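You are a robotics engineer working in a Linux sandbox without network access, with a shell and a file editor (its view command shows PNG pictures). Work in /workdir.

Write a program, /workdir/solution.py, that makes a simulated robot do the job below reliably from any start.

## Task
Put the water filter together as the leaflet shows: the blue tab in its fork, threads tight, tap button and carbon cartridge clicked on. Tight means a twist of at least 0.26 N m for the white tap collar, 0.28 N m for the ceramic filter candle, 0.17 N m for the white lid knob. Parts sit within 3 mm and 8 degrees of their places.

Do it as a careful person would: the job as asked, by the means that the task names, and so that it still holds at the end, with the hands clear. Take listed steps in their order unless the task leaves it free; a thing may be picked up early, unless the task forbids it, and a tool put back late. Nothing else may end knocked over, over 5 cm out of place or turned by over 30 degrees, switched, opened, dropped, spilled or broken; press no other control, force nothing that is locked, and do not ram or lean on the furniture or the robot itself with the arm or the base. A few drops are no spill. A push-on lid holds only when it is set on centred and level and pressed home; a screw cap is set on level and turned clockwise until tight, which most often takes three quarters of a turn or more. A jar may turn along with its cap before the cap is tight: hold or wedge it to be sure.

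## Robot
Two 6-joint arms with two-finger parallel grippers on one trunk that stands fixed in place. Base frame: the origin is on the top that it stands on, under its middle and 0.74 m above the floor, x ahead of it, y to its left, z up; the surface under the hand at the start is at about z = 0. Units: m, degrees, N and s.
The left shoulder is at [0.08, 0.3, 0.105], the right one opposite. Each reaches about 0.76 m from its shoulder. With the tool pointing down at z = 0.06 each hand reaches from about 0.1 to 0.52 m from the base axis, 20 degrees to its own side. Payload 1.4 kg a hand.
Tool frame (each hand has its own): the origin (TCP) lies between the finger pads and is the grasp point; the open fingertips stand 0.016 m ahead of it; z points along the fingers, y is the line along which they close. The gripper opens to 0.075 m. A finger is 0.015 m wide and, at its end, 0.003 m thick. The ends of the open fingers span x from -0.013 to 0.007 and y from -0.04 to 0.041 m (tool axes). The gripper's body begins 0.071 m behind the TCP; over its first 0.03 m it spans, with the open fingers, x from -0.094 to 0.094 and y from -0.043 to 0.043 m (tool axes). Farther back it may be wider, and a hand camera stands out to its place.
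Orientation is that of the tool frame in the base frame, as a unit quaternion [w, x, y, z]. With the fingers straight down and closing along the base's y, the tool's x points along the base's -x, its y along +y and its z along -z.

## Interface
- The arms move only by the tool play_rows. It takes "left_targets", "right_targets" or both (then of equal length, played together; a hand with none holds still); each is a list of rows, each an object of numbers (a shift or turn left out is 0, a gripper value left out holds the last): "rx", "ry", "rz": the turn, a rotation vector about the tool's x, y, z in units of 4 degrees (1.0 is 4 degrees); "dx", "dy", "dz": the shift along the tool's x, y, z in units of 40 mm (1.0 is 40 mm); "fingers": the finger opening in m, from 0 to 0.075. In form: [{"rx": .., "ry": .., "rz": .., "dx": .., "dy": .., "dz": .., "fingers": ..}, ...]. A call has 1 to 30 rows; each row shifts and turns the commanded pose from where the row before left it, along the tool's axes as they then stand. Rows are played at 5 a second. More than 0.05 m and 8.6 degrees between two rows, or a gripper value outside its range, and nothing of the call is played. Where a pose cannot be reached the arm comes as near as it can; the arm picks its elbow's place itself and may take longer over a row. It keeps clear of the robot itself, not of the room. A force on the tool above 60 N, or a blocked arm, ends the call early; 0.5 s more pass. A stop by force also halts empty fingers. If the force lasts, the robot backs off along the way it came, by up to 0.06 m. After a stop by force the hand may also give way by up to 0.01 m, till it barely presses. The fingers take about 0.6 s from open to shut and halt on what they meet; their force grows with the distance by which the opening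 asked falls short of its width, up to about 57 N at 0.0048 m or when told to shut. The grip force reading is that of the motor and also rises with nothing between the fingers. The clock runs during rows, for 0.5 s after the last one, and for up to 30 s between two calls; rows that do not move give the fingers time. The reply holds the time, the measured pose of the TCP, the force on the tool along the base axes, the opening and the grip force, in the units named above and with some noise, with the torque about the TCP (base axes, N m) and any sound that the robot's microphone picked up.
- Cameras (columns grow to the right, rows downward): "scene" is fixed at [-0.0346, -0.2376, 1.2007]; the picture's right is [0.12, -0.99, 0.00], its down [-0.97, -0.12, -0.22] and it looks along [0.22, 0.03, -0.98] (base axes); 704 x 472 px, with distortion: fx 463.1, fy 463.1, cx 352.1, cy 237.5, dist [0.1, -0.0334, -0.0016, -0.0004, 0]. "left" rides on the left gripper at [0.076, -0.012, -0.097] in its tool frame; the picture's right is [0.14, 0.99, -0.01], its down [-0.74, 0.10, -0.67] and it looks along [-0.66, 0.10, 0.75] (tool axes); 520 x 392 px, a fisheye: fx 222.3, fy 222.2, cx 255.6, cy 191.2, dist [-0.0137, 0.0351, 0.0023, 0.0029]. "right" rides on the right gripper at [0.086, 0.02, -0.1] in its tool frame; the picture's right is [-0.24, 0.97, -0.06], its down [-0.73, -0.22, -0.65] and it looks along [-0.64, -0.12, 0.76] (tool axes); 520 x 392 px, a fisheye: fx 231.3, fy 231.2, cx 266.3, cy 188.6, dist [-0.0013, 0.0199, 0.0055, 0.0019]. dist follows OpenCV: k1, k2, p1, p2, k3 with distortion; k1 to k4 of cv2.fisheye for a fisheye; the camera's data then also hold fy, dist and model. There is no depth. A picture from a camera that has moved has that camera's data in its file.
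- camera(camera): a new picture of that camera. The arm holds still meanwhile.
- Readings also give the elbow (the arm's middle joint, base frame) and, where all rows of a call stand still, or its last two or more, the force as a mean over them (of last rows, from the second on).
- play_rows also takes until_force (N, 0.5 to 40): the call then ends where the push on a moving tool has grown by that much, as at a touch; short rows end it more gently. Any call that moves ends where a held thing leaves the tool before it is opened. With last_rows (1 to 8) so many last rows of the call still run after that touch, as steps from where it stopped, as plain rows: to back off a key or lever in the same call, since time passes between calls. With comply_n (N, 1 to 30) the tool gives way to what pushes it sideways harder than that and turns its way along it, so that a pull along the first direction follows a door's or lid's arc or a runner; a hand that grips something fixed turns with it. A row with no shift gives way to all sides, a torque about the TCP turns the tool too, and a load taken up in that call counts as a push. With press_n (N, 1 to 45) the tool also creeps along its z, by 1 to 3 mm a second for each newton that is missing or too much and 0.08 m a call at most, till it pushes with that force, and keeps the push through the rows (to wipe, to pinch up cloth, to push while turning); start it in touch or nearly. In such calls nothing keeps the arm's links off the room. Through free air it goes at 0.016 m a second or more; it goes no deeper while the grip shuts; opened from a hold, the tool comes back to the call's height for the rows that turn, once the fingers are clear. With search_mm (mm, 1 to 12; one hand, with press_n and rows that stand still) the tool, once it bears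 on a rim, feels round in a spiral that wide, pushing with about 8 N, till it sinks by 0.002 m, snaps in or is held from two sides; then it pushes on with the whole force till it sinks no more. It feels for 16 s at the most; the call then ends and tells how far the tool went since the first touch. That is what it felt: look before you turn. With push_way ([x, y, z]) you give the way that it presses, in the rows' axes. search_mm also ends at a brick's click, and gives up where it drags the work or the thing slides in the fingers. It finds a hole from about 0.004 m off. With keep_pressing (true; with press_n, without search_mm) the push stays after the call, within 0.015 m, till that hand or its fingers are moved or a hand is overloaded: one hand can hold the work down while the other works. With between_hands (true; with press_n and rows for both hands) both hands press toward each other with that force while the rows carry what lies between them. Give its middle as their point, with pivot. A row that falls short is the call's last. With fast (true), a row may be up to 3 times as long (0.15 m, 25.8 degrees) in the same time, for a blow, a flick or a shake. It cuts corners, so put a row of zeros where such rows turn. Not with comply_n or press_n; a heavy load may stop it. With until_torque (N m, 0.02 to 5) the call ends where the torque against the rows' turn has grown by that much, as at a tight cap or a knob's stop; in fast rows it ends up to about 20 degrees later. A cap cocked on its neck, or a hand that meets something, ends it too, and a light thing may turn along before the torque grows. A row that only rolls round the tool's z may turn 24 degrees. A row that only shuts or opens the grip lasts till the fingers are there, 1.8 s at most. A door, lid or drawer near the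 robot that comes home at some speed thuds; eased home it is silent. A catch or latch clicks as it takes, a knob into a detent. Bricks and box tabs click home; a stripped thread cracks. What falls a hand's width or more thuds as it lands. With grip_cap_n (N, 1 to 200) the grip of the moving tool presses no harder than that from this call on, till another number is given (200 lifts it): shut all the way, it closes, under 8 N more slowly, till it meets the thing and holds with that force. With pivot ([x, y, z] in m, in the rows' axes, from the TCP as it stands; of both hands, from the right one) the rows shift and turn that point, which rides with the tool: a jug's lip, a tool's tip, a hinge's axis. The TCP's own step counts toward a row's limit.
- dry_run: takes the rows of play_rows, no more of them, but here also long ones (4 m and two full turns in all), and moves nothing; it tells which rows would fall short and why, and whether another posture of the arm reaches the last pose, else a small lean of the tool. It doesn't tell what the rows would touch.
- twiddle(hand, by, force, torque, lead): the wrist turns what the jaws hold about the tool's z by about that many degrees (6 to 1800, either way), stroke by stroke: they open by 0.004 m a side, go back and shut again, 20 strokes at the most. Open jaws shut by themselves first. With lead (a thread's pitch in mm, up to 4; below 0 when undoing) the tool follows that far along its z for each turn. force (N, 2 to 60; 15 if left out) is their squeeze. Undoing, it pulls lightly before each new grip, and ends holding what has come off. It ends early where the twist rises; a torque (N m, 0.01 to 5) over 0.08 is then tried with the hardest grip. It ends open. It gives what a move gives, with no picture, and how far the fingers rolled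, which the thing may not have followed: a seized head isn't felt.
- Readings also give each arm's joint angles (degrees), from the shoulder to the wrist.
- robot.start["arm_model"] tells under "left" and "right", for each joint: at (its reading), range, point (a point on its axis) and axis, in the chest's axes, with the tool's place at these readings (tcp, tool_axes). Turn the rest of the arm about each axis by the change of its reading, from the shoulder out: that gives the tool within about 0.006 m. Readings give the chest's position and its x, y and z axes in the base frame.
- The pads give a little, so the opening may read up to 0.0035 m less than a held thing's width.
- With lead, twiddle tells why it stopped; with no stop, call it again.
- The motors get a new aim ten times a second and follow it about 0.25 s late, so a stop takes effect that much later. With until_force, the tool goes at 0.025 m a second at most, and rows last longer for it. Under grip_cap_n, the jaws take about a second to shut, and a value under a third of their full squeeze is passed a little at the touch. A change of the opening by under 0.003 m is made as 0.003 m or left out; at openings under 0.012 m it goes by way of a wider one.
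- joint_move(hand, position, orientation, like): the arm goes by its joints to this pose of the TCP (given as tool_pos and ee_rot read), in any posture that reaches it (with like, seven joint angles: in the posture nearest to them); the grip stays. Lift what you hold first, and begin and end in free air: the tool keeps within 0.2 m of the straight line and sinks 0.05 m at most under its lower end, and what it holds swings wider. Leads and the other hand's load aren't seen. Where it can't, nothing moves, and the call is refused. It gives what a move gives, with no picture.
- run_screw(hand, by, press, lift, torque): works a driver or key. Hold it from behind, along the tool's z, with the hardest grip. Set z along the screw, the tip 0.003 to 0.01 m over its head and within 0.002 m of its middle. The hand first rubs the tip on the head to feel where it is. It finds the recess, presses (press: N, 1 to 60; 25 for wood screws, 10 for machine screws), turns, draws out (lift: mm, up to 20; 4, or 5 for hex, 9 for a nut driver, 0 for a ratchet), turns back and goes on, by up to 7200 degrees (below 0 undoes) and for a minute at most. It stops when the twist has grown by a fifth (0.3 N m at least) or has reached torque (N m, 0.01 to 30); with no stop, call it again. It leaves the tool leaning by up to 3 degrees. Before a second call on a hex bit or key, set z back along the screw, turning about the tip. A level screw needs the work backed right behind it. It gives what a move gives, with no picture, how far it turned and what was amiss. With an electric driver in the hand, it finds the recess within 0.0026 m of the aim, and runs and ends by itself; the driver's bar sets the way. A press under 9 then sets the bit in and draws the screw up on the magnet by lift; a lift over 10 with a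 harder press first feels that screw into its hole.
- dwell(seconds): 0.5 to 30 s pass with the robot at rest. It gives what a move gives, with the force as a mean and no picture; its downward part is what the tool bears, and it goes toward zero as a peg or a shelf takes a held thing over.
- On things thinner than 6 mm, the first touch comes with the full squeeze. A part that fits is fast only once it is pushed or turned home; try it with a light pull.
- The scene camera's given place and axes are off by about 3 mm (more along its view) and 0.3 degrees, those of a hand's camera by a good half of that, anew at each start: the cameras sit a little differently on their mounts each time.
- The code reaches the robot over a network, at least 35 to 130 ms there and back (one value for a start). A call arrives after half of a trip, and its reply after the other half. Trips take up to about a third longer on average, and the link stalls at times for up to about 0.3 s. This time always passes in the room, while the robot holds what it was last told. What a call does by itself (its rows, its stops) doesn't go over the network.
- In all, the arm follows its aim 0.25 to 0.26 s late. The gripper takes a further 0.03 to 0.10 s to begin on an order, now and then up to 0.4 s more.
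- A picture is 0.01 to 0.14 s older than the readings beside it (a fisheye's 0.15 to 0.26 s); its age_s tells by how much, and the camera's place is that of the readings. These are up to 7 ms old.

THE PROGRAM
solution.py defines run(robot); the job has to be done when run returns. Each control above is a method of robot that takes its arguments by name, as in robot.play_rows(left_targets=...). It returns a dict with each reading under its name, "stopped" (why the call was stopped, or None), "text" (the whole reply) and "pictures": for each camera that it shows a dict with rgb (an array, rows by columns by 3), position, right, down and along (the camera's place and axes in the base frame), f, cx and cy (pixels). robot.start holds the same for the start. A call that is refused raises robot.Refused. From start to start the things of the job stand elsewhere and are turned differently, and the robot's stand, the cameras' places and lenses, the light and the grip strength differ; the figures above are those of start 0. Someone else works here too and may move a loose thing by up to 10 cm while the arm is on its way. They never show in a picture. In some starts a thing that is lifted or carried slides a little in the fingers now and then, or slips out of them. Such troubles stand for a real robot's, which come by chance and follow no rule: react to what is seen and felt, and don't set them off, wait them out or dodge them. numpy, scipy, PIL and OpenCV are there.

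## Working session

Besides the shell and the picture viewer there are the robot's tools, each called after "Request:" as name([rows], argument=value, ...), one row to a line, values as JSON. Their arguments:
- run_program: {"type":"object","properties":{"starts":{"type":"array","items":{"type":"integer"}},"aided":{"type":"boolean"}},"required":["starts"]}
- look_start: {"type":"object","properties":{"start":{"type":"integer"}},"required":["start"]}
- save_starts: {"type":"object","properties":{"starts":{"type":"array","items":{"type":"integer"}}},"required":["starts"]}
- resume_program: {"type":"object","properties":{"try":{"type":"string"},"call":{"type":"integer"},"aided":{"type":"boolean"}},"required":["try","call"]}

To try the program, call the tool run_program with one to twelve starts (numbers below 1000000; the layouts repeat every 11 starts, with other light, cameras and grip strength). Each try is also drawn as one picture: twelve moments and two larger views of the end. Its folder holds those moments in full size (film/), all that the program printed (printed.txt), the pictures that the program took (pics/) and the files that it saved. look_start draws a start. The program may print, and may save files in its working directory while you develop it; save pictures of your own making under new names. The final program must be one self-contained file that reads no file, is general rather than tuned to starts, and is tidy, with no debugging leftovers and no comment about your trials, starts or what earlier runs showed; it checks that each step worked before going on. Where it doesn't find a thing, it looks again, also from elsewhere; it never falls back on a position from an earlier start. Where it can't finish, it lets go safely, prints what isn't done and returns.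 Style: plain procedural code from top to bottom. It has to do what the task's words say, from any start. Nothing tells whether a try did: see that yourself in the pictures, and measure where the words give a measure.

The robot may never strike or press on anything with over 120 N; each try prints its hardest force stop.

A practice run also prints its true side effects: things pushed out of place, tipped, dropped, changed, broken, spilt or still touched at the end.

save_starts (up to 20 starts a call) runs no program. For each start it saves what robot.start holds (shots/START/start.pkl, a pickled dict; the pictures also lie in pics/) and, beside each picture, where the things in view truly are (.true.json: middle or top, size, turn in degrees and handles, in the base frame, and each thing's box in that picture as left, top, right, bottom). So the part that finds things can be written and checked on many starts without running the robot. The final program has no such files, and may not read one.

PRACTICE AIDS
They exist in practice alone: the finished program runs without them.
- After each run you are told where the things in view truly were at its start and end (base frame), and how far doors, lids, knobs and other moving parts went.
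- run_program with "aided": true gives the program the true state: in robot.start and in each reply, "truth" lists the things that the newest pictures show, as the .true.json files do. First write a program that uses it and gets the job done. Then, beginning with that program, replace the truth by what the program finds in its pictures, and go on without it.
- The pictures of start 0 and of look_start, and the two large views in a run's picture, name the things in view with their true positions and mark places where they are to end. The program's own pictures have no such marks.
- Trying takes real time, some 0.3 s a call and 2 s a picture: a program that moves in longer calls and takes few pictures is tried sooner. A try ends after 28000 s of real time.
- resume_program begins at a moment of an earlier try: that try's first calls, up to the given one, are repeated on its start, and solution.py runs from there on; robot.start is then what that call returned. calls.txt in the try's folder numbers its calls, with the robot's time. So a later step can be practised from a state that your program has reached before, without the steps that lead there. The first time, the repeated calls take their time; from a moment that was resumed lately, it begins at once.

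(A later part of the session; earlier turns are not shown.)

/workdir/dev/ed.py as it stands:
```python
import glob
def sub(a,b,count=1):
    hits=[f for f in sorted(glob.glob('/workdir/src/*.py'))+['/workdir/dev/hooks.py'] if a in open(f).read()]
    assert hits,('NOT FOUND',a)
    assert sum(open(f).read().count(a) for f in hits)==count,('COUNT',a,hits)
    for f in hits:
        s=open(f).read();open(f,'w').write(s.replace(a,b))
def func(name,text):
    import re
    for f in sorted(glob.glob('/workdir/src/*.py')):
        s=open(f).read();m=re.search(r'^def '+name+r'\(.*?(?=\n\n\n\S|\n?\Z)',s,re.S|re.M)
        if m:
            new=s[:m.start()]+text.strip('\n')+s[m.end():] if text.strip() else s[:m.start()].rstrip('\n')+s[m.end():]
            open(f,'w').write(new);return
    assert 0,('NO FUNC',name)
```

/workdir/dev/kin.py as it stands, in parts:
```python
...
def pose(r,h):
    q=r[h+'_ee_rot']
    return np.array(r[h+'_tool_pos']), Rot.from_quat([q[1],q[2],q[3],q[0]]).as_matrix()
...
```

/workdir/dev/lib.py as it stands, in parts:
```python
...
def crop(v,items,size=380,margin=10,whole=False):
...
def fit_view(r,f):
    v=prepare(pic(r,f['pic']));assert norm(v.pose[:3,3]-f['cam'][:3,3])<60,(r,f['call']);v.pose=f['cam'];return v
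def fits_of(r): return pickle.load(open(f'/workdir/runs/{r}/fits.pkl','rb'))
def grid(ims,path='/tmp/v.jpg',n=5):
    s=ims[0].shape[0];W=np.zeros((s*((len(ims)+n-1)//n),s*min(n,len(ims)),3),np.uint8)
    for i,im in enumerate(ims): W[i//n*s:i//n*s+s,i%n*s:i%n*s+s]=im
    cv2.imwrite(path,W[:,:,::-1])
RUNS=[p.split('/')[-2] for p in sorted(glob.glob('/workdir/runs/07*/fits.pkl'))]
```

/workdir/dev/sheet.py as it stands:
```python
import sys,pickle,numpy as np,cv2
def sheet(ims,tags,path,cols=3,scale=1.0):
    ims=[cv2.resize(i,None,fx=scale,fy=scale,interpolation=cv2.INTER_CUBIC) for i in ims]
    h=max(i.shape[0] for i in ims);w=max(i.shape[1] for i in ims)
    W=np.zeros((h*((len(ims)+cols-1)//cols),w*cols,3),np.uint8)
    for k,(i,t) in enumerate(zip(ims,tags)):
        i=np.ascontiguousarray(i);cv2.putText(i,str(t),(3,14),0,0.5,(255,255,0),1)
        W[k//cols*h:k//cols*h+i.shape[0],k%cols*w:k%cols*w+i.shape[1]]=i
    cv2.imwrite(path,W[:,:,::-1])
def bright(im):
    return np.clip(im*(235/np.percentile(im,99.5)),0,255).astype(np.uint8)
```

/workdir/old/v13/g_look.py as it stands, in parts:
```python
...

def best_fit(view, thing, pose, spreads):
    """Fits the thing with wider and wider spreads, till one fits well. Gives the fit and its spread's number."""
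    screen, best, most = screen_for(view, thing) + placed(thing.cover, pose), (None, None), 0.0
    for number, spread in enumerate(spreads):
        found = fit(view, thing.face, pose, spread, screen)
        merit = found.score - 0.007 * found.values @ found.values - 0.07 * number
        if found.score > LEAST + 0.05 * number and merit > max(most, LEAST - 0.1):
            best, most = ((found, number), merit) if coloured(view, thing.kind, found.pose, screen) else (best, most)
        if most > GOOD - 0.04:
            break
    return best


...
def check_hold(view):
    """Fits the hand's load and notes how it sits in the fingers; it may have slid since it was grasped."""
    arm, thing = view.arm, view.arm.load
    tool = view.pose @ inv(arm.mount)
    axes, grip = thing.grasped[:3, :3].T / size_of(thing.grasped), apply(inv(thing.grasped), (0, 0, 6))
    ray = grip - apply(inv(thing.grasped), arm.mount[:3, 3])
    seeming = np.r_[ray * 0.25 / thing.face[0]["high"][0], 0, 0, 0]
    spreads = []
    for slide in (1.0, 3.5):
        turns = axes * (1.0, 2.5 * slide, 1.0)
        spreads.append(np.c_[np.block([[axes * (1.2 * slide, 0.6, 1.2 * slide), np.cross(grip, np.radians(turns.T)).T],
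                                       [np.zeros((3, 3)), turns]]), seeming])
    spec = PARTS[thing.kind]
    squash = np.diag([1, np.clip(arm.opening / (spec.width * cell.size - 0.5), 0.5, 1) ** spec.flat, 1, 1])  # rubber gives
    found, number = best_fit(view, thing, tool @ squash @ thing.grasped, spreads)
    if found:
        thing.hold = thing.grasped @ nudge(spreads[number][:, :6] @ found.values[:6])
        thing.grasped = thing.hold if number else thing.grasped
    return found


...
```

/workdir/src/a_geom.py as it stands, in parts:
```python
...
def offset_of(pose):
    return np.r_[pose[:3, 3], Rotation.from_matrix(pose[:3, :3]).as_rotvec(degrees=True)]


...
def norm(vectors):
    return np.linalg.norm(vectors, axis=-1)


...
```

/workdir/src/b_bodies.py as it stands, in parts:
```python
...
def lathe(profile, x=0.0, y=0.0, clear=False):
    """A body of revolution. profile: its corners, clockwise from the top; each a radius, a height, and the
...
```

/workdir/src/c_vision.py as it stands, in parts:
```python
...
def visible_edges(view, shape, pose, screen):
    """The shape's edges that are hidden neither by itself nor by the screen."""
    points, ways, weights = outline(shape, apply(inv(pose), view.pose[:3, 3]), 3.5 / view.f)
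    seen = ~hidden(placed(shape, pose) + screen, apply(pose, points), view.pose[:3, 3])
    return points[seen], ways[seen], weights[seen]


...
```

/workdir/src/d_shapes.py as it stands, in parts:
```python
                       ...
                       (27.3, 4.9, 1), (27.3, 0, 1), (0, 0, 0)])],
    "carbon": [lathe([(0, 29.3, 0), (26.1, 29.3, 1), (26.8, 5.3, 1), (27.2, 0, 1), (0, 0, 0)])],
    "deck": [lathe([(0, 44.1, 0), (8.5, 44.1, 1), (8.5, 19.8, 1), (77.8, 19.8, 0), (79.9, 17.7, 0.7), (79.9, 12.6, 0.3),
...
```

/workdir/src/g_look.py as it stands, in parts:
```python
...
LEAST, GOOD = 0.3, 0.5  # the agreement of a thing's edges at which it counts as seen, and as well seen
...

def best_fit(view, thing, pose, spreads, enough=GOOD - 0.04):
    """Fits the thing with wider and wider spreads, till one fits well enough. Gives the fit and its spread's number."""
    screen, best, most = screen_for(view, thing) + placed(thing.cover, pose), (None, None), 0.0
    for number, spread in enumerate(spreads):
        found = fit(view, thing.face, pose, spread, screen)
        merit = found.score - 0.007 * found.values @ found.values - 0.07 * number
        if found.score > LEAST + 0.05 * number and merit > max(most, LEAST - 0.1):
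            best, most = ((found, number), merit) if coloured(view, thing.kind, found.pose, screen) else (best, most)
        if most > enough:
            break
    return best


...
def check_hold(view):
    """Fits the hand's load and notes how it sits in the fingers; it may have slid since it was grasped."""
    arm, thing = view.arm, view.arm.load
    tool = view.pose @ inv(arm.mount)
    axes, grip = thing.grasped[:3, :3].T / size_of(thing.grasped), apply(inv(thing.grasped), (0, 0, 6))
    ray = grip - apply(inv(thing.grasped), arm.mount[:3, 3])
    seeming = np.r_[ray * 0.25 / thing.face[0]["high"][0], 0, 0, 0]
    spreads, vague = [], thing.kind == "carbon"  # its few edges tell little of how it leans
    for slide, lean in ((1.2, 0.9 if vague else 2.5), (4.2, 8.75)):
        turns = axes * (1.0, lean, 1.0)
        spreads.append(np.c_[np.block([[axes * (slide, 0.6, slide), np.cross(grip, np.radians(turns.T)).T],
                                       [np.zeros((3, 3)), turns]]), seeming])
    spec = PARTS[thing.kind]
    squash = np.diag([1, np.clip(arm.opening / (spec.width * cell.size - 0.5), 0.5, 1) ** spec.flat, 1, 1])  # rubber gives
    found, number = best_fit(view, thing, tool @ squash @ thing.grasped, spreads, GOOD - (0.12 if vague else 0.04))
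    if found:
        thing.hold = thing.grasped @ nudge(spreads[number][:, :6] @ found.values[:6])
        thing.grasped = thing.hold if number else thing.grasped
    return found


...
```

View /tmp/v.jpg

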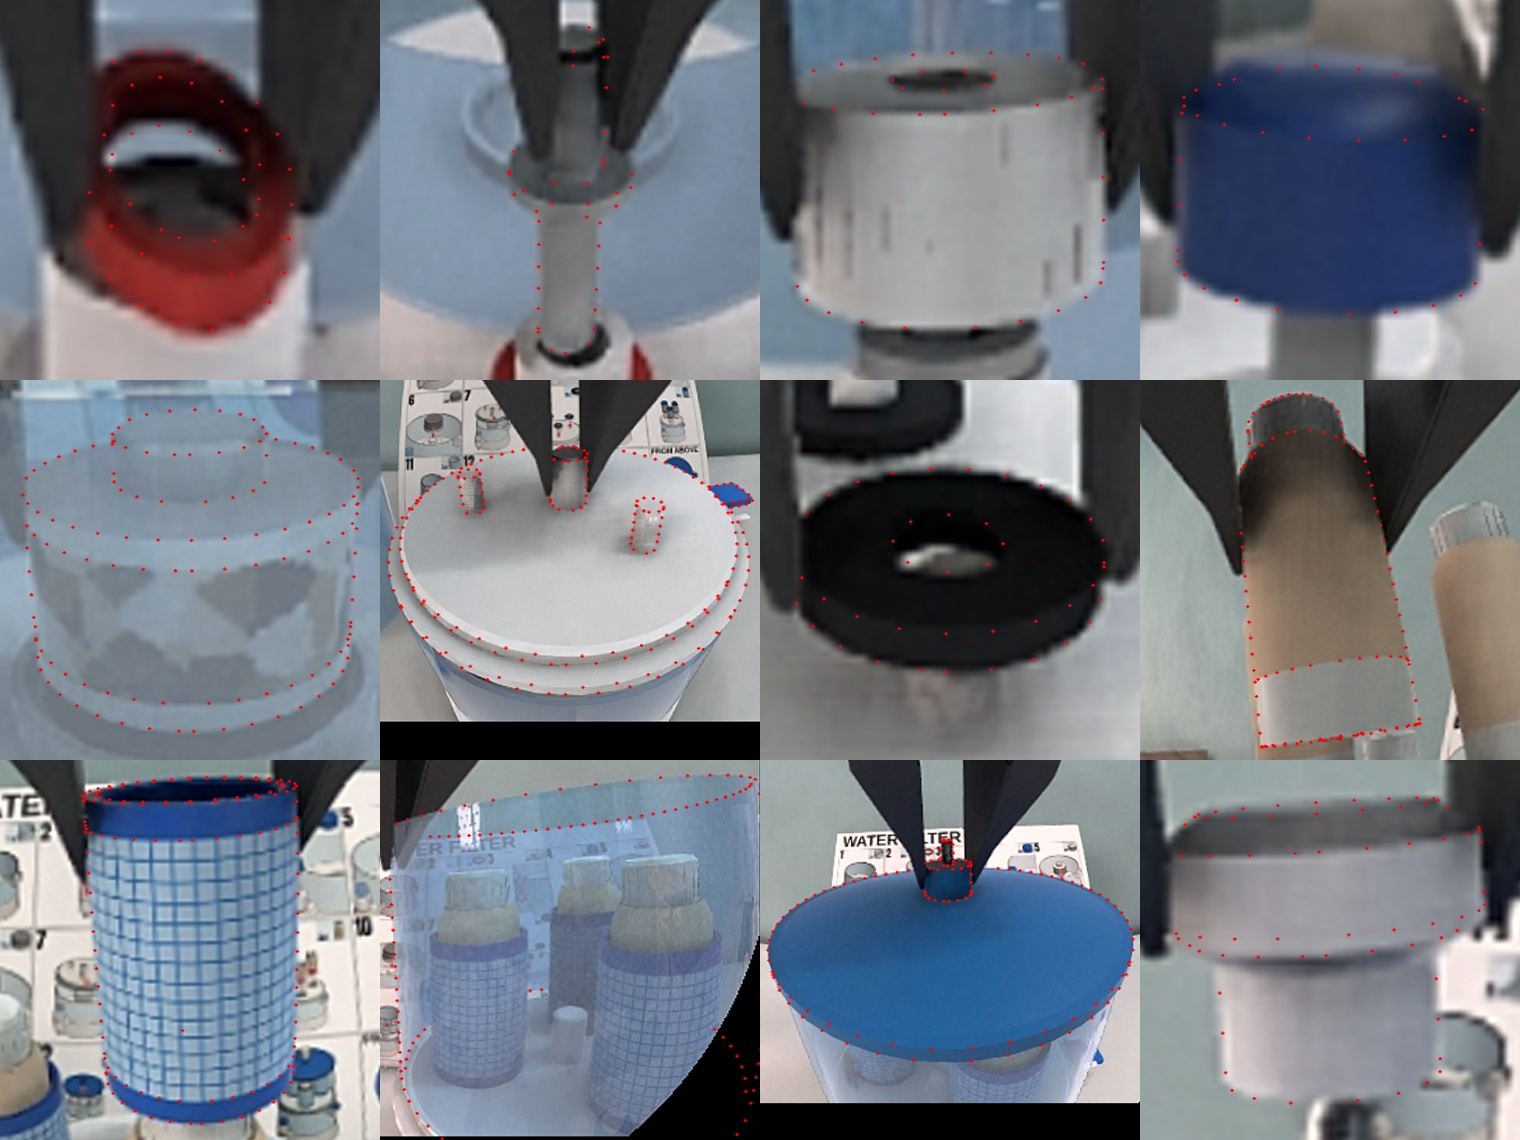

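```bash
cd /workdir && python3 - <<'E'
exec(open('/workdir/dev/ed.py').read())
sub('''[lathe([(0, 29.3, 0), (26.1, 29.3, 1), (26.8, 5.3, 1), (27.2, 0, 1), (0, 0, 0)])]''','''[lathe([(0, 29.2, 0), (25.4, 29.2, 1), (27.1, 8.7, 1), (27.1, 0, 1), (0, 0, 0)])]''')
sub('''def best_fit(view, thing, pose, spreads, enough=GOOD - 0.04):
    """Fits the thing with wider and wider spreads, till one fits well enough. Gives the fit and its spread's number."""''','''def best_fit(view, thing, pose, spreads):
    """Fits the thing with wider and wider spreads, till one fits well. Gives the fit and its spread's number."""''')
sub('''        if most > enough:
            break
    return best''','''        if most > GOOD - 0.04:
            break
    return best''')
sub('''    spreads, vague = [], thing.kind == "carbon"  # its few edges tell little of how it leans
    for slide, lean in ((1.2, 0.9 if vague else 2.5), (4.2, 8.75)):
        turns = axes * (1.0, lean, 1.0)
''','''    spreads = []
    for slide in (1.2, 4.2):
        turns = axes * (1.0, 2.1 * slide, 1.0)
''')
sub('''tool @ squash @ thing.grasped, spreads, GOOD - (0.12 if vague else 0.04))''','''tool @ squash @ thing.grasped, spreads)''')
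E
for r in 071_start26 071_start28 071_start22 070_start25; do grep -B7 "slid past" runs/$r/log.txt | sed -e 's/  */ /g' | cut -c1-150; done; cat > /tmp/u5.py <<'E'
exec(open('/workdir/dev/lib.py').read())
import re
ims=[]
for r in RUNS:
    L=open(f'/workdir/runs/{r}/log.txt').read().split('\n')
    for i,l in enumerate(L):
        if 'slid past' in l:
            c=int(L[i-1][1:].split('|')[0]);F=fits_of(r)
            for cc in (sorted({f['call'] for f in F if f['call']<c})[-1],c):
                G=[f for f in F if f['call']==cc];print(r,cc,[(f['who'],round(f['found'].score,2),round(norm(f['found'].values),1),offset_of(inv(f['pose'])@f['found'].pose)) for f in G])
                v=fit_view(r,G[0]);G=[G[0],G[-1]];it=[]
                for f in G:
                    P=v.pose@inv(f['cam'])@f['found'].pose;it.append((P,visible_edges(v,f['shape'],P,f['screen'])))
                ims.append(crop(v,it,500,2))
grid(ims[::2]+ims[1::2],n=len(ims)//2)
E
python3 /tmp/u5.py
```

```text
[483|861] off_seat view [ 23.2 38.9 138. ] -> [ 1.1 1.2 19.5 0.2 0.2 -0. ]
[485|864] check_hold view -> fit(0.66 v1.0 l0) slid [-0.7 0.4 -0.6 0.5 1.1 0. ]
[485|864] off_seat view [ 23.2 38.9 138. ] -> [-1.1 0.4 19.3 -0.1 0.1 0.4]
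[488|871] lower right [408.4 114.7 183.7] -> 10.5 F[2.3 1.2 4.8] T[-0.1, 0.07, -0.03] o35.4 z194.2
[488|871] felt_side right [ 22.6 39.1 138. ] [2.1 1.1 0.7] [-0. 0.1 0. ] -> [-0.4 0.2]
[489|871] check_hold view -> fit(0.66 v1.0 l2) slid [-1.1 0.3 -0.6 0.4 1.5 0. ]
[489|871] off_seat view [ 22.6 39.1 138. ] -> [ 6.3 -3.2 12.2 -1.4 -1.8 0.8]
candle: the candle slid past its place
[616|1117] off_seat view [ 22.3 38.5 138. ] -> [ 1. 1.9 19.7 -0.2 -0.3 0.4]
[618|1119] check_hold view -> fit(0.66 v3.3 l0) slid [ 0.5 2.3 -1.8 2.3 0.8 -0. ]
[618|1119] off_seat view [ 22.3 38.5 138. ] -> [-0. -0.5 19.6 0.2 -0.1 0.2]
[620|1125] lower left [401. -16.6 191.3] -> 10.8 F[ 0.5 -1.9 5. ] T[0.05, 0.07, -0.02] o36.0 z202.1
[620|1125] felt_side left [ 22.6 39.1 138. ] [ 0.7 -2.7 1.3] [ 0. -0. -0.] -> [-0.4 -0. ]
[621|1125] check_hold view -> fit(0.63 v3.2 l2) slid [-0.2 2.3 -1.8 2.2 1.5 -0. ]
[621|1125] off_seat view [ 22.6 39.1 138. ] -> [ 4.3 -3.8 11.9 -1. -1.1 0.8]
candle: the candle slid past its place
[811|1671] off_seat view [-45.1 -0. 138. ] -> [-0.2 -0.9 19.7 -0.1 0.1 -0.2]
[813|1673] check_hold view -> fit(0.64 v0.6 l0) slid [-0.5 -0. 0.4 -0.1 0.6 -0. ]
[813|1673] off_seat view [-45.1 -0. 138. ] -> [-1.4 0.4 18.1 0.2 0.2 -0. ]
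[816|1681] lower left [ 411.9 -138.6 195.8] -> 9.1 F[-0.3 -0.6 4.2] T[0.08, 0.09, -0.02] o37.0 z205.0
[816|1681] felt_side left [-45.1 0. 138. ] [-1. -0.2 0.9] [ 0. -0. 0.] -> [-0.9 0.5]
[817|1681] check_hold view -> fit(0.63 v0.6 l3) slid [-0.5 -0.1 0.4 -0.1 0.6 -0. ]
[817|1681] off_seat view [-45.1 0. 138. ] -> [ 5.4 -3.7 11.5 -2.1 -1.9 0.9]
candle: the candle slid past its place
[908|1664] off_seat view [-45.1 0. 131.3] -> [ 0.9 0.5 115.6 0.1 -0.2 -0.1]
[910|1666] check_hold view -> fit(0.76 v0.6 l1) slid [ 0.2 0.1 0.4 -0.1 0.1 -0. ]
[910|1666] off_seat view [-45.1 0. 131.3] -> [ 0.2 -0.2 103.6 -0.4 0.4 0.1]
[912|1678] lower left [425.6 8.1 182.9] -> 33.9 F[ 0.4 -0.6 5.3] T[0.0, -0.01, -0.01] o42.8 z216.8
[912|1678] felt_side left [-45.1 0. 131.3] [ 0.8 -1.7 1.8] [0. 0. 0.] -> [ 0.4 -0.2]
[913|1678] check_hold view -> fit(0.76 v0.6 l3) slid [ 0.2 0.2 0.5 0.1 0.1 -0. ]
[913|1678] off_seat view [-45.1 0. 131.3] -> [14.2 0. 37.1 -0.3 -3.5 -0.2]
sleeve: the sleeve slid past its place
070_start25 910 [('locate', 0.66, np.float64(1.0), array([-0.78,  0.9 ,  0.24,  0.18, -0.1 ,  0.07])), ('check_hold', 0.76, np.float64(0.6), array([ 0.64,  0.1 ,  0.41, -0.07,  0.05, -0.01]))]
070_start25 913 [('locate', 0.65, np.float64(2.2), array([-1.09,  0.63, -1.68,  0.16,  0.12, -0.07])), ('check_hold', 0.76, np.float64(0.6), array([ 0.61,  0.21,  0.45,  0.07,  0.06, -0.01]))]
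071_start22 813 [('locate', 0.54, np.float64(1.7), array([-0.44,  0.64,  1.  , -0.1 , -0.  ,  0.12])), ('check_hold', 0.64, np.float64(0.6), array([ 0.06,  0.07,  0.7 , -0.06,  0.6 , -0.  ]))]
071_start22 817 [('locate', 0.54, np.float64(2.5), array([ 0.45,  0.13, -1.89,  0.06,  0.04, -0.05])), ('check_hold', 0.63, np.float64(0.6), array([ 0.04,  0.01,  0.67, -0.1 ,  0.61, -0.  ]))]
071_start26 485 [('locate', 0.52, np.float64(1.5), array([ 0.83,  0.82,  0.99,  0.09, -0.07, -0.04])), ('check_hold', 0.66, np.float64(1.0), array([ 0.13,  0.23, -0.44,  0.46,  1.11,  0.  ]))]
071_start26 489 [('locate', 0.55, np.float64(1.5), array([ 0.94, -0.76, -0.56,  0.12, -0.24,  0.  ])), ('check_hold', 0.66, np.float64(1.0), array([-0.38,  0.19, -0.45,  0.42,  1.48,  0.  ]))]
071_start28 618 [('locate', 0.54, np.float64(1.1), array([ 0.05,  0.48,  0.14,  0.24, -0.19, -0.2 ])), ('check_hold', 0.66, np.float64(3.3), array([ 3.05,  2.62, -1.44,  2.26,  0.81, -0.01]))]
071_start28 621 [('locate', 0.59, np.float64(1.8), array([-0.27, -0.23, -0.59,  0.2 , -0.11, -0.35])), ('check_hold', 0.63, np.float64(3.2), array([ 2.21,  2.55, -1.47,  2.23,  1.46, -0.01]))]
```

View /tmp/v.jpg

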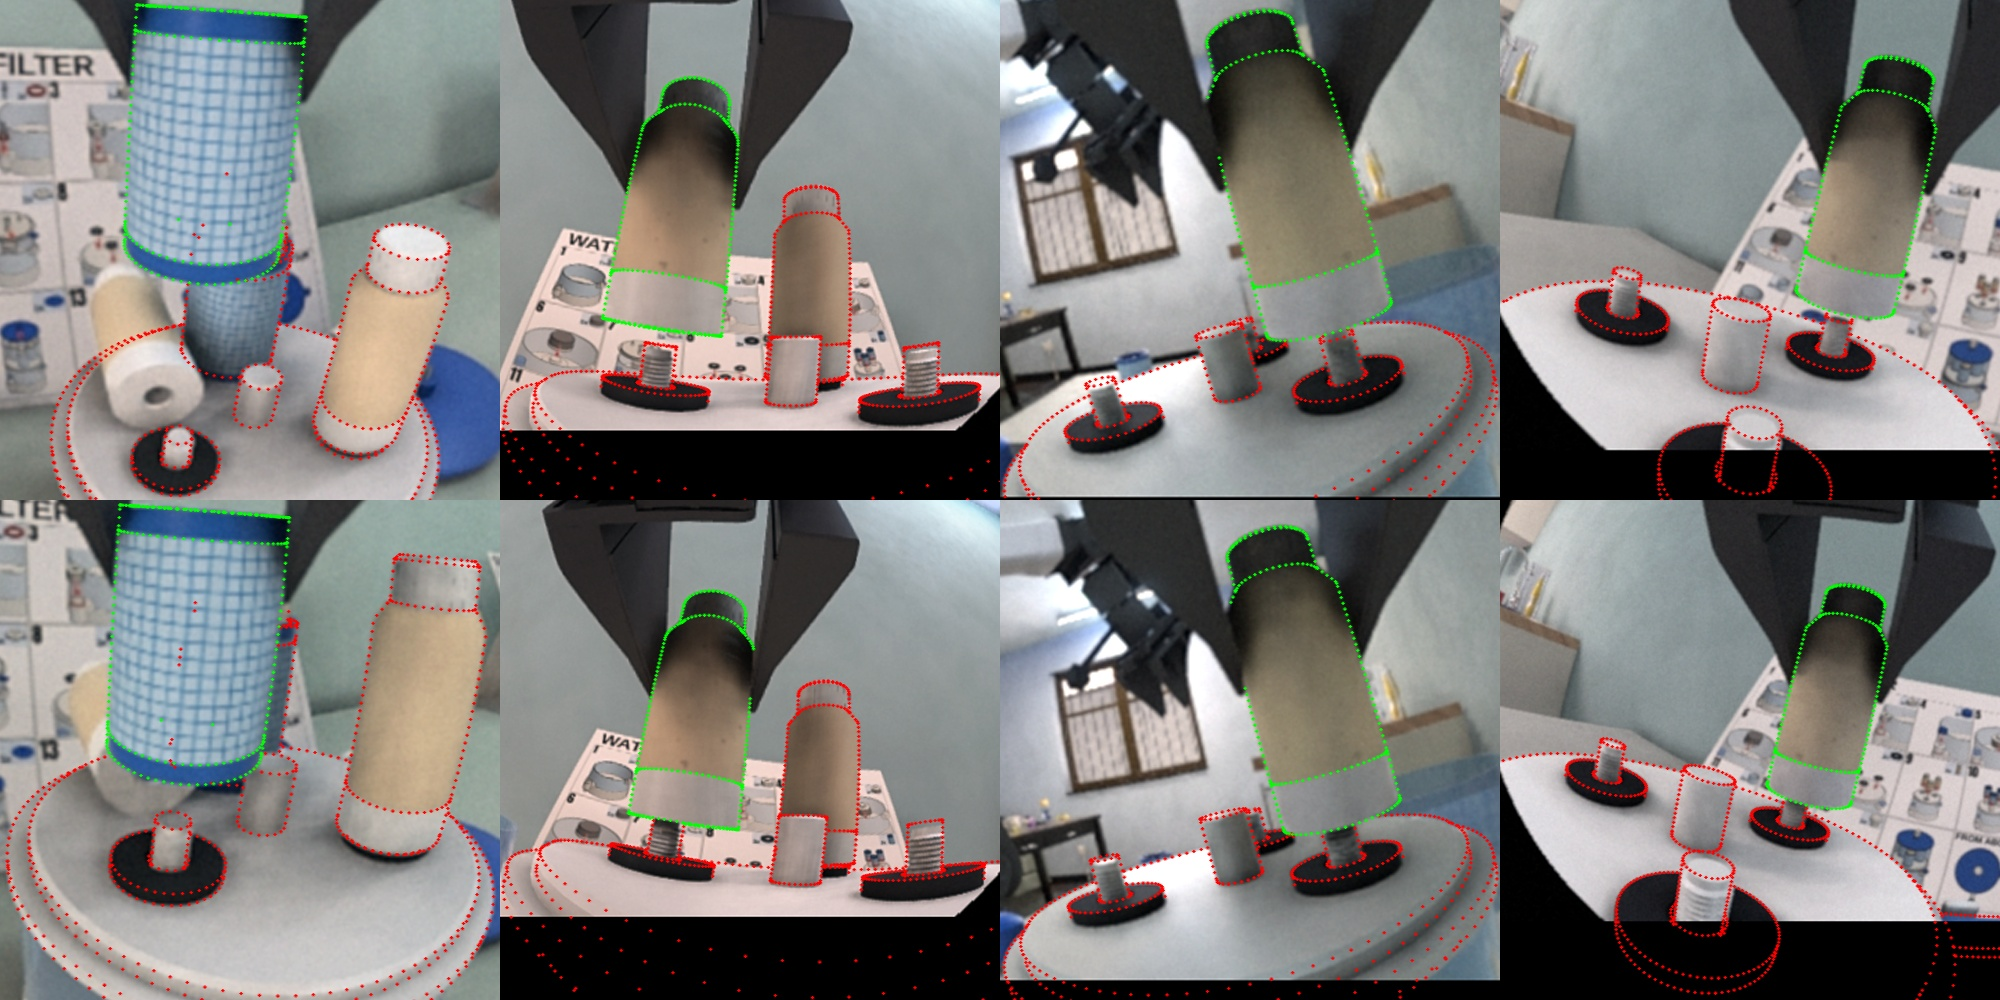

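```bash
cd /workdir && cat > /tmp/u6.py <<'E'
import re,glob,sys
for kind in sys.argv[1:]:
  print('##',kind)
  for p in sorted(glob.glob('/workdir/runs/06[2-9]*/log.txt')+glob.glob('/workdir/runs/07*/log.txt')):
    cur=None;out=[];prev=''
    for l in open(p):
        l=re.sub(r'\[ +','[',re.sub(' +',' ',l.strip()))
        if '=== STEP' in l: cur=kind in l;out+=['|']*cur
        if not cur: continue
        num=lambda s:[float(x) for x in s.strip('[] ').split()]
        if ' lower ' in l: low=l.split('-> ')[1].split()[0]
        if ' off_seat' in l and 'felt_side' in prev2: o=num(l.split('-> ')[1]);out.append(f'{low}v({(o[0]**2+o[1]**2)**.5:.1f},{o[2]})')
        if 'IN by' in l: o=num(l.split('readings ')[1]);out.append('IN' if 'off_seat' in prev else f'IN({(o[0]**2+o[1]**2)**.5:.1f},{o[2]})')
        if l.startswith(kind+':'): out.append('!'+l[-12:].replace(' ','_'))
        prev2=prev;prev=l
    if out: print(p.split('/')[-2][1:].replace('start',''),*out)
E
python3 /tmp/u6.py candle
```

```text
## candle
64_16 | IN(0.6,7.8) | IN(2.9,8.8) | IN(0.4,7.3) !d_the_candle
64_18 | IN(1.4,9.1) | IN(3.5,9.1) | 10.9v(1.7,11.5) IN
64_20 | !_reach_there IN(2.3,8.6) !d_the_candle !d_the_candle | !d_on_its_way !the_left_arm !d_on_its_way | !_it_was_seen !d_on_its_way !_candle_down
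64_21 | IN(2.0,6.6) | IN(2.0,4.7) | IN(3.0,6.3)
69_20 | IN(1.7,9.8) | IN(1.7,8.3) | IN(2.5,9.9)
69_21 | IN(0.7,6.8) | IN(3.5,4.6) | IN(3.3,6.6)
69_45 | IN(2.3,8.0) | !_it_was_seen IN(0.5,7.9) | 10.7v(0.7,11.2) IN
70_21 | IN(3.0,5.4) | IN(2.3,3.9) | IN(3.0,6.5)
70_24 | IN(1.3,6.7) | IN(1.6,7.0) | IN(2.0,7.1)
70_25 | IN(4.0,6.0) | !_the_fingers !_the_fingers !_the_fingers 10.7v(6.4,11.8) IN !d_the_candle | IN(4.0,7.4)
70_30 | IN(2.5,9.4) | IN(0.9,8.2) | IN(3.5,9.1)
71_22 | IN(3.3,6.4) | 9.1v(6.5,11.5) !st_its_place IN(1.5,8.9) | IN(2.0,6.6)
71_26 | 10.5v(7.1,12.2) !st_its_place IN(2.2,6.9) | IN(0.6,7.6) | !_it_was_seen IN(2.6,9.2)
71_27 | IN(1.7,8.0) | IN(3.5,9.3) | 9.5v(2.4,11.6) IN
71_28 | 10.8v(5.7,11.9) !st_its_place IN(0.8,6.5) | IN(1.9,6.4) | !_reach_there IN(1.3,6.2)
```

```bash
cd /workdir && python3 /tmp/u6.py collar knob button carbon mineral spindle | tr '\n' ' ' | sed -e 's/##/\n##/g' -e 's/ | /:/g'; echo; python3 /tmp/u6.py deck tank lid | grep -E '^(##|7|69)'; grep -h -B5 "missed the washer" runs/07*/log.txt | sed -e 's/  */ /g' | cut -c1-150 | grep -v barred;  grep -h -B1 "grip .* washer" runs/071*/log.txt | sed -e 's/  */ /g' -e 's/F\[.*\] o/o/' | grep -v '^--' | paste - - | cut -c1-150
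```

```text
## collar 62_8:!for_practice !to_its_place !to_its_place !to_its_place !to_its_place 63_1:!for_practice IN(1.4,5.3) 63_3:!s_to_be_seen IN(1.9,4.5) 63_8:!for_practice IN(1.3,11.4) 64_16:IN(1.3,6.6) 64_18:18.9v(0.8,19.9) 18.2v(1.3,18.9) 19.8v(1.8,20.4) 16.4v(1.1,16.7) 20.1v(2.2,20.9) 19.5v(1.0,20.0) IN(2.1,7.9) 64_20:IN(0.6,4.4) 64_21:IN(1.6,6.8) 69_18:19.2v(0.2,20.0) 19.4v(0.6,20.1) 19.7v(0.5,20.0) 20.5v(3.0,21.5) IN(2.4,8.0) 69_20:IN(1.3,5.5) 69_21:17.2v(1.7,18.8) 18.5v(0.7,19.6) 20.4v(2.0,21.6) 18.5v(1.0,19.6) 20.3v(2.2,21.6) 20.3v(2.5,21.7) 17.6v(1.5,18.7) 19.3v(0.4,20.5) 16.4v(2.3,17.4) 20.2v(3.2,21.6) 20.4v(2.8,21.7) 18.1v(0.6,19.2) 18.8v(1.8,19.9) IN(2.6,7.8) 69_45:IN(1.2,11.1) 70_21:17.5v(0.7,18.9) 17.6v(0.5,18.7) 18.0v(0.3,19.2) 18.1v(0.3,19.1) 20.1v(3.6,21.4) IN(2.5,7.9) 70_24:16.0v(0.4,17.9) 15.8v(0.8,17.5) IN(1.1,6.4) 70_25:IN(1.2,4.7) 70_30:16.0v(0.7,18.8) 15.7v(0.3,17.7) 15.7v(0.8,17.6) 16.2v(1.5,18.4) 17.2v(2.4,19.2) IN(2.3,6.8) 71_22:18.5v(0.2,18.7) 20.8v(4.0,21.1) 18.6v(0.4,18.5) 20.4v(2.6,20.5) 20.0v(1.6,20.0) IN(2.3,5.7) 71_26:IN(0.8,5.5) 71_27:IN(1.7,6.9) 71_28:16.0v(0.3,17.0) 16.6v(0.5,17.2) 16.1v(0.1,16.9) IN(1.5,10.4) 
## knob 64_16:IN(1.4,2.8) 64_18:IN(0.8,4.5) 64_21:!the_left_arm !the_left_arm !the_left_arm 69_20:IN(1.6,4.0) 69_21:IN(1.8,3.4) 69_45:10.0v(1.0,10.4) IN 70_21:IN(1.0,3.6) 70_24:IN(1.2,3.1) 70_30:IN(1.2,3.6) 71_22:IN(1.7,3.7) 71_27:7.7v(1.0,9.3) IN 
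## button 63_1:!for_practice 8.9v(0.2,9.2) 9.7v(0.7,10.1) IN(0.8,2.1) 63_3:!s_to_be_seen IN(0.8,1.0) 64_16:7.6v(0.4,8.9) IN(0.3,1.7) 64_18:IN(1.0,1.5) 64_20:IN(0.7,1.0) 64_21:IN(0.6,0.0) 69_18:IN(0.9,1.8) 69_20:IN(0.2,1.2) 69_21:IN(0.6,-0.1) 69_45:7.6v(0.7,8.4) 8.1v(0.9,8.3) 10.9v(2.3,10.5) IN(0.8,0.7) 70_21:IN(0.6,-0.5) 70_24:IN(1.1,1.2) 70_25:IN(0.6,1.3) 70_30:IN(0.7,1.6) 71_22:IN(0.6,0.4) 71_26:IN(0.2,1.1) 71_27:IN(1.0,2.0) 71_28:10.2v(2.2,10.9) IN(0.2,1.7) 
## carbon 63_3:IN(0.4,3.8) 64_16:IN(1.4,5.9) 64_20:IN(1.2,5.5) 69_18:-1.9v(61.1,-1.9) !st_its_place !the_left_arm !the_left_arm 69_45:IN(1.6,6.2) 70_21:8.4v(0.8,9.1) IN 70_24:IN(1.4,5.7) 70_25:IN(0.4,7.0) 70_30:!_it_was_seen !_the_fingers !_the_fingers IN(0.4,6.2) 71_22:IN(3.8,8.2) !in_its_place !ould_grip_it !d_the_carbon IN(1.5,-2.1) !in_its_place 71_26:9.1v(0.5,8.2) IN 71_27:8.1v(1.5,9.4) IN 71_28:IN(1.5,5.6) 
## mineral 63_1:!for_practice !_the_mineral !ould_grip_it !ould_grip_it !ould_grip_it 63_3:IN(0.7,-1.2) 64_16:4.3v(0.8,4.9) 4.2v(0.9,4.9) 3.9v(0.6,4.5) 4.0v(0.6,4.3) 4.2v(0.8,4.7) 3.9v(0.8,4.7) 4.3v(0.9,4.7) 4.2v(1.2,4.8) 4.4v(1.1,4.8) 6.7v(4.5,7.8) 4.6v(0.5,5.0) 3.9v(0.7,4.6) 4.4v(1.1,5.0) 3.9v(0.8,4.6) 4.5v(0.7,5.1) 4.6v(1.4,5.0) !to_its_place IN(0.4,0.8) 64_18:!s_to_be_seen !_the_mineral !_the_mineral 64_20:3.4v(0.8,3.6) 3.3v(0.7,3.5) 4.4v(0.4,4.7) IN(0.4,1.7) 64_21:4.9v(0.9,5.0) 5.3v(0.7,5.2) 4.7v(0.7,5.0) 4.8v(0.6,5.0) 4.4v(1.1,5.1) 5.0v(1.1,5.2) 5.0v(0.7,5.1) 4.7v(1.1,5.4) 4.9v(0.2,5.2) 4.8v(0.8,5.1) 4.7v(1.1,5.2) 4.9v(1.0,5.0) 4.8v(1.5,5.0) 4.3v(1.1,4.9) 5.0v(1.0,5.0) 4.8v(1.4,5.1) !to_its_place 3.6v(0.6,4.1) 2.8v(0.8,3.0) 3.5v(0.8,3.6) 4.2v(0.5,4.6) 7.1v(3.8,7.7) 4.3v(0.5,4.4) 4.2v(1.1,4.5) 4.2v(1.0,4.2) 4.0v(1.4,4.5) 7.2v(4.3,7.6) 4.1v(0.7,4.4) 3.4v(0.8,3.7) 4.4v(1.1,4.5) 3.9v(1.1,4.3) 4.0v(0.9,4.5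) 4.0v(1.3,4.3) !to_its_place 3.6v(0.4,4.3) 4.4v(0.5,4.5) 3.9v(0.7,4.3) 4.3v(1.1,4.6) 4.4v(1.2,4.5) 4.3v(0.7,4.7) 4.4v(1.0,5.0) 4.4v(1.1,4.7) 4.7v(1.1,4.7) 4.4v(0.9,5.0) 4.8v(1.3,4.9) 4.3v(1.1,4.8) 4.3v(1.1,4.7) 4.7v(1.1,4.5) 7.1v(4.5,7.9) 4.7v(1.2,4.9) !to_its_place 69_18:IN(0.7,-0.5) 69_20:4.1v(0.5,4.4) 4.4v(1.0,4.6) 4.5v(1.0,4.4) 4.6v(0.9,5.0) 4.6v(0.7,4.9) 5.2v(1.3,5.2) 4.7v(1.1,4.9) 4.6v(0.5,4.9) 4.2v(0.9,4.4) 4.8v(0.8,4.9) 4.9v(0.7,4.9) 4.6v(0.4,4.8) 4.1v(0.6,4.3) 4.8v(1.6,5.1) 5.0v(0.7,5.0) 7.7v(4.9,8.2) !to_its_place 4.3v(0.1,4.5) 4.5v(0.5,4.7) 4.2v(1.5,4.5) 4.3v(0.1,4.4) 4.1v(0.2,4.5) 4.6v(0.8,4.5) 4.6v(0.2,4.7) 3.1v(0.2,3.4) 4.7v(1.5,5.0) 4.8v(1.6,5.1) 4.7v(1.4,4.8) 7.7v(3.8,8.1) 5.1v(0.3,5.0) 4.5v(1.8,5.0) 4.5v(0.6,4.5) 3.7v(1.0,3.9) !to_its_place 4.0v(0.7,4.1) 4.8v(0.9,5.0) 4.6v(1.1,4.7) 4.5v(0.7,4.6) 4.5v(1.5,4.6) 4.0v(0.4,4.3) 4.0v(1.2,4.1) 4.5v(0.6,4.7) 4.3v(0.8,4.4) 4.5v(1.1,4.7) 4.4v(0.6,4.5) 4.1v(0.2,4.4) 4.9v(1.2,4.8) 4.4v(0.6,4.7) 7.8v(4.8,8.2) 4.1v(0.6,4.2) !to_its_place 69_21:4.3v(0.8,4.8) 4.9v(0.2,4.9) 5.0v(0.5,5.0) 4.2v(1.3,4.8) 4.9v(0.9,4.9) 4.6v(0.7,4.8) 4.7v(0.7,5.0) 4.4v(0.6,4.9) 4.4v(0.4,4.7) 4.2v(1.1,4.8) 4.4v(1.0,4.5) 4.4v(0.9,4.9) 4.5v(1.1,4.7) 4.5v(1.0,4.5) 4.4v(1.0,4.7) 4.1v(1.0,4.3) !to_its_place !_the_fingers !ould_grip_it 69_45:2.2v(0.2,2.0) IN 70_21:IN(0.9,4.7) 70_24:IN(0.4,0.2) 70_25:IN(0.2,-1.2) 70_30:IN(0.7,-0.8) 71_22:IN(0.2,-0.4) 71_26:IN(0.2,-0.0) 71_27:IN(0.3,-0.4) 71_28:IN(0.4,-1.2) 
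## spindle 62_3:!for_practice !to_its_place !to_its_place !to_its_place !to_its_place 62_8:!for_practice IN(1.8,1.9) 63_1:!for_practice IN(0.3,0.3) 63_3:!for_practice IN(2.9,-0.5) 63_8:!_the_fingers !for_practice IN(8.6,-0.8) 64_16:IN(1.0,1.5) 64_18:IN(0.6,0.2) 64_20:IN(0.6,0.0) 64_21:IN(0.4,0.5) 69_18:IN(1.9,2.3) 69_20:IN(0.9,-0.8) 69_21:IN(0.2,-0.3) 69_45:IN(0.6,1.8) 70_21:IN(0.7,-0.6) 70_24:IN(1.2,-0.1) 70_25:IN(1.1,0.8) 70_30:IN(1.0,1.8) 71_22:IN(1.5,1.1) 71_26:IN(1.5,-1.1) 71_27:IN(0.1,-0.3) 71_28:IN(0.9,0.2) 
## deck
69_20 | 7.7v(5.5,8.2) IN(1.7,1.4)
69_21 | 2.9v(1.9,3.1) 4.4v(5.0,4.6) IN(0.8,-0.2)
69_45 | 5.5v(4.8,5.6) IN(1.1,-0.0)
70_21 | 6.1v(6.8,6.5) IN(1.1,-0.4)
70_24 | 6.8v(3.1,7.9) IN(1.1,1.0)
70_25 | 4.7v(3.9,5.3) 3.9v(4.9,4.3) 4.1v(4.1,4.3) 7.2v(5.4,7.6) 5.7v(4.0,5.9) 4.4v(5.6,4.7) 4.0v(3.7,4.4) 7.1v(5.1,7.6) 6.2v(3.6,6.4) 4.1v(4.8,4.6) 7.0v(4.6,7.3) 5.8v(3.3,6.1) 5.0v(2.6,5.6) 4.4v(2.0,4.5) 7.3v(5.3,7.4) 5.7v(3.9,6.0) !to_its_place IN(0.7,-0.3)
70_30 | IN(0.2,-0.5)
71_22 | 6.9v(4.0,7.0) IN(1.1,0.3)
71_26 | 4.5v(4.4,4.9) IN(0.7,1.6)
71_27 | IN(0.8,0.0)
71_28 | 4.8v(5.1,5.0) 4.5v(3.9,4.9) IN(1.2,-0.1)
## tank
69_20 | IN(0.9,-0.5)
69_21 | IN(1.7,-0.9)
69_45 | IN(0.9,-0.6)
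70_21 | IN(3.3,-0.8)
70_24 | IN(0.3,-0.7)
70_25 | !_the_fingers !_it_was_seen !d_on_its_way !d_on_its_way
70_30 | IN(1.1,-0.6)
71_22 | IN(1.4,-0.4)
71_26 | !_it_was_seen !_it_was_seen !_it_was_seen !_it_was_seen
71_27 | 4.1v(0.9,5.0) IN(2.0,2.4)
71_28 | !s_to_be_seen !s_to_be_seen !s_to_be_seen !s_to_be_seen
## lid
69_20 | IN(1.4,-0.2)
69_21 | IN(2.5,1.9)
69_45 | !_the_fingers !_it_was_seen IN(0.4,0.2)
70_21 | IN(2.4,2.0)
70_24 | IN(1.6,-1.6)
70_30 | IN(1.2,-0.5)
71_22 | 2.3v(1.3,2.6) IN
71_27 | 2.7v(4.1,3.4) IN(1.3,-0.1)
[422|758] next_carry washer [351.5 56.1 117.1] -> (washer[ 255. -230. -1.] plan(right w0 t24 -20>150 sFalse m20) None)
[425|767] examine view washer[ 254. -231. -1.] [ 254.3 -230.8 -1.4] 5 -> fit(0.78 v0.0 l0)
[426|767] go_above washer[ 254. -231. -1.] plan(right w0 t24 -20>150 sFalse m20) -> True
[429|774] lower right [ 251.4 -229.7 9.3] 3 -> 7.0 F[-0.4 -0.2 4. ] T[-0.07, 0.05, -0.02] o46.1 z16.3
washer: the fingers missed the washer
--
[451|801] next_carry washer [410. 219.7 110.7] -> (washer[162. 150. -5.] plan(left w0 t24 -100>80 sFalse m20) None)
[453|805] examine view washer[162. 151. -5.] [162.5 150.9 -5.4] 5 -> fit(0.81 v0.0 l0)
[454|805] go_above washer[162. 151. -5.] plan(left w0 t24 -100>80 sFalse m20) -> True
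[457|812] lower left [163. 153.9 5.3] 3 -> 5.3 F[-0.5 1. 5.5] T[0.0, 0.02, -0.03] o44.8 z10.6
washer: the fingers missed the washer
--
[417|732] next_carry washer [356.2 43.4 128.1] -> (washer[ 207. -149. 0.] plan(left w0 t24 -70>40 sFalse m21) None)
[420|744] examine view washer[ 204. -147. 0.] [ 204.1 -146.7 0.1] 5 -> fit(0.78 v0.0 l0)
[423|746] go_above washer[ 204. -147. 0.] plan(left w0 t24 -70>40 sFalse m21) -> True
[426|751] lower left [ 203.3 -144.1 11.1] 3 -> 4.4 F[-0.5 -0.2 4.5] T[0.04, -0.09, 0.02] o48.2 z15.5
washer: the fingers missed the washer
--
[488|862] bear 7 0 moved [-0. 0.4 -0.4] [0.1 0.1 0.2] F[-0.3 0.8 5.7] T[0.02, -0.01, 0.03] o17.8 z149.2 
[491|865] seat_check left washer [-45.1 0. 132.2] -> [ 0.5 -0.9 -0.7 6. -4.8 -0. ]
[491|865] best_hand fn (20 32 44 56 68) (0) 45 True -> (left 32 100.0 120.0)
[493|868] seat_check left washer [-45.1 0. 132.2] -> [ 0.6 -0.1 -1.1 8.3 2.6 -0. ]
[495|873] seat_check left washer [-45.1 0. 132.2] -> [-0.3 0.1 -0.6 -1.4 -8.2 -0. ]
washer: the fingers missed the washer
[571|1196] lower right [ 283.2 -511.2 12.9] 3 -> 5.7 o49.8 z18.7	[573|1200] grip right washer 0 -> None o32.3 z18.4
[590|1230] lower right [ 34.8 109.6 12.9] 3 -> 6.2 o49.8 z19.1	[592|1234] grip right washer 0 -> None o31.8 z18.8
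[664|1371] lower right [134.8 114.7 12.9] 3 -> 5.7 o48.8 z18.6	[666|1376] grip right washer 0 -> None o32.5 z18.5
[691|1414] lower right [ 77.1 -131.1 12.9] 3 -> 5.2 o49.8 z18.1	[692|1417] grip right washer 0 -> None o32.0 z17.8
[370|647] lower left [ 120.8 -124.6 7. ] 3 -> 7.2 o47.9 z14.2	[372|652] grip left washer 0 -> None o30.4 z13.7
[394|700] lower left [ 119. -123.2 7. ] 3 -> 7.1 o47.4 z14.1	[395|702] grip left washer 0 -> None o29.1 z14.0
[415|733] lower left [186.9 48.7 7. ] 3 -> 6.1 o47.4 z13.1	[416|736] grip left washer 0 -> None o28.2 z13.3
[434|768] lower right [ 347.7 -317.7 6.4] 3 -> 6.6 o47.1 z13.0	[436|773] grip right washer 0 -> None o27.5 z13.0
[432|769] lower left [260.8 102.8 5.3] 3 -> 5.7 o45.9 z11.0	[434|774] grip left washer 0 -> None o26.9 z11.1
[474|855] lower left [162.8 153.4 5.3] 3 -> 5.8 o45.9 z11.1	[476|860] grip left washer 0 -> None o27.4 z10.7
[500|903] lower left [ 60.8 101.7 5.3] 3 -> 6.3 o45.1 z11.6	[502|907] grip left washer 0 -> None o27.2 z11.7
[398|702] lower right [ 259.3 -180.1 11.2] 3 -> 5.7 o48.7 z16.9	[400|706] grip right washer 0 -> None o31.0 z17.8
[444|795] lower left [ 203.2 -144.1 11.1] 3 -> 4.6 o46.8 z15.7	[446|799] grip left washer 0 -> None o31.2 z15.5
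[525|942] lower right [199.4 151.1 11.4] 3 -> 5.2 o48.5 z16.5	[526|945] grip right washer 0 -> None o30.0 z16.6
```

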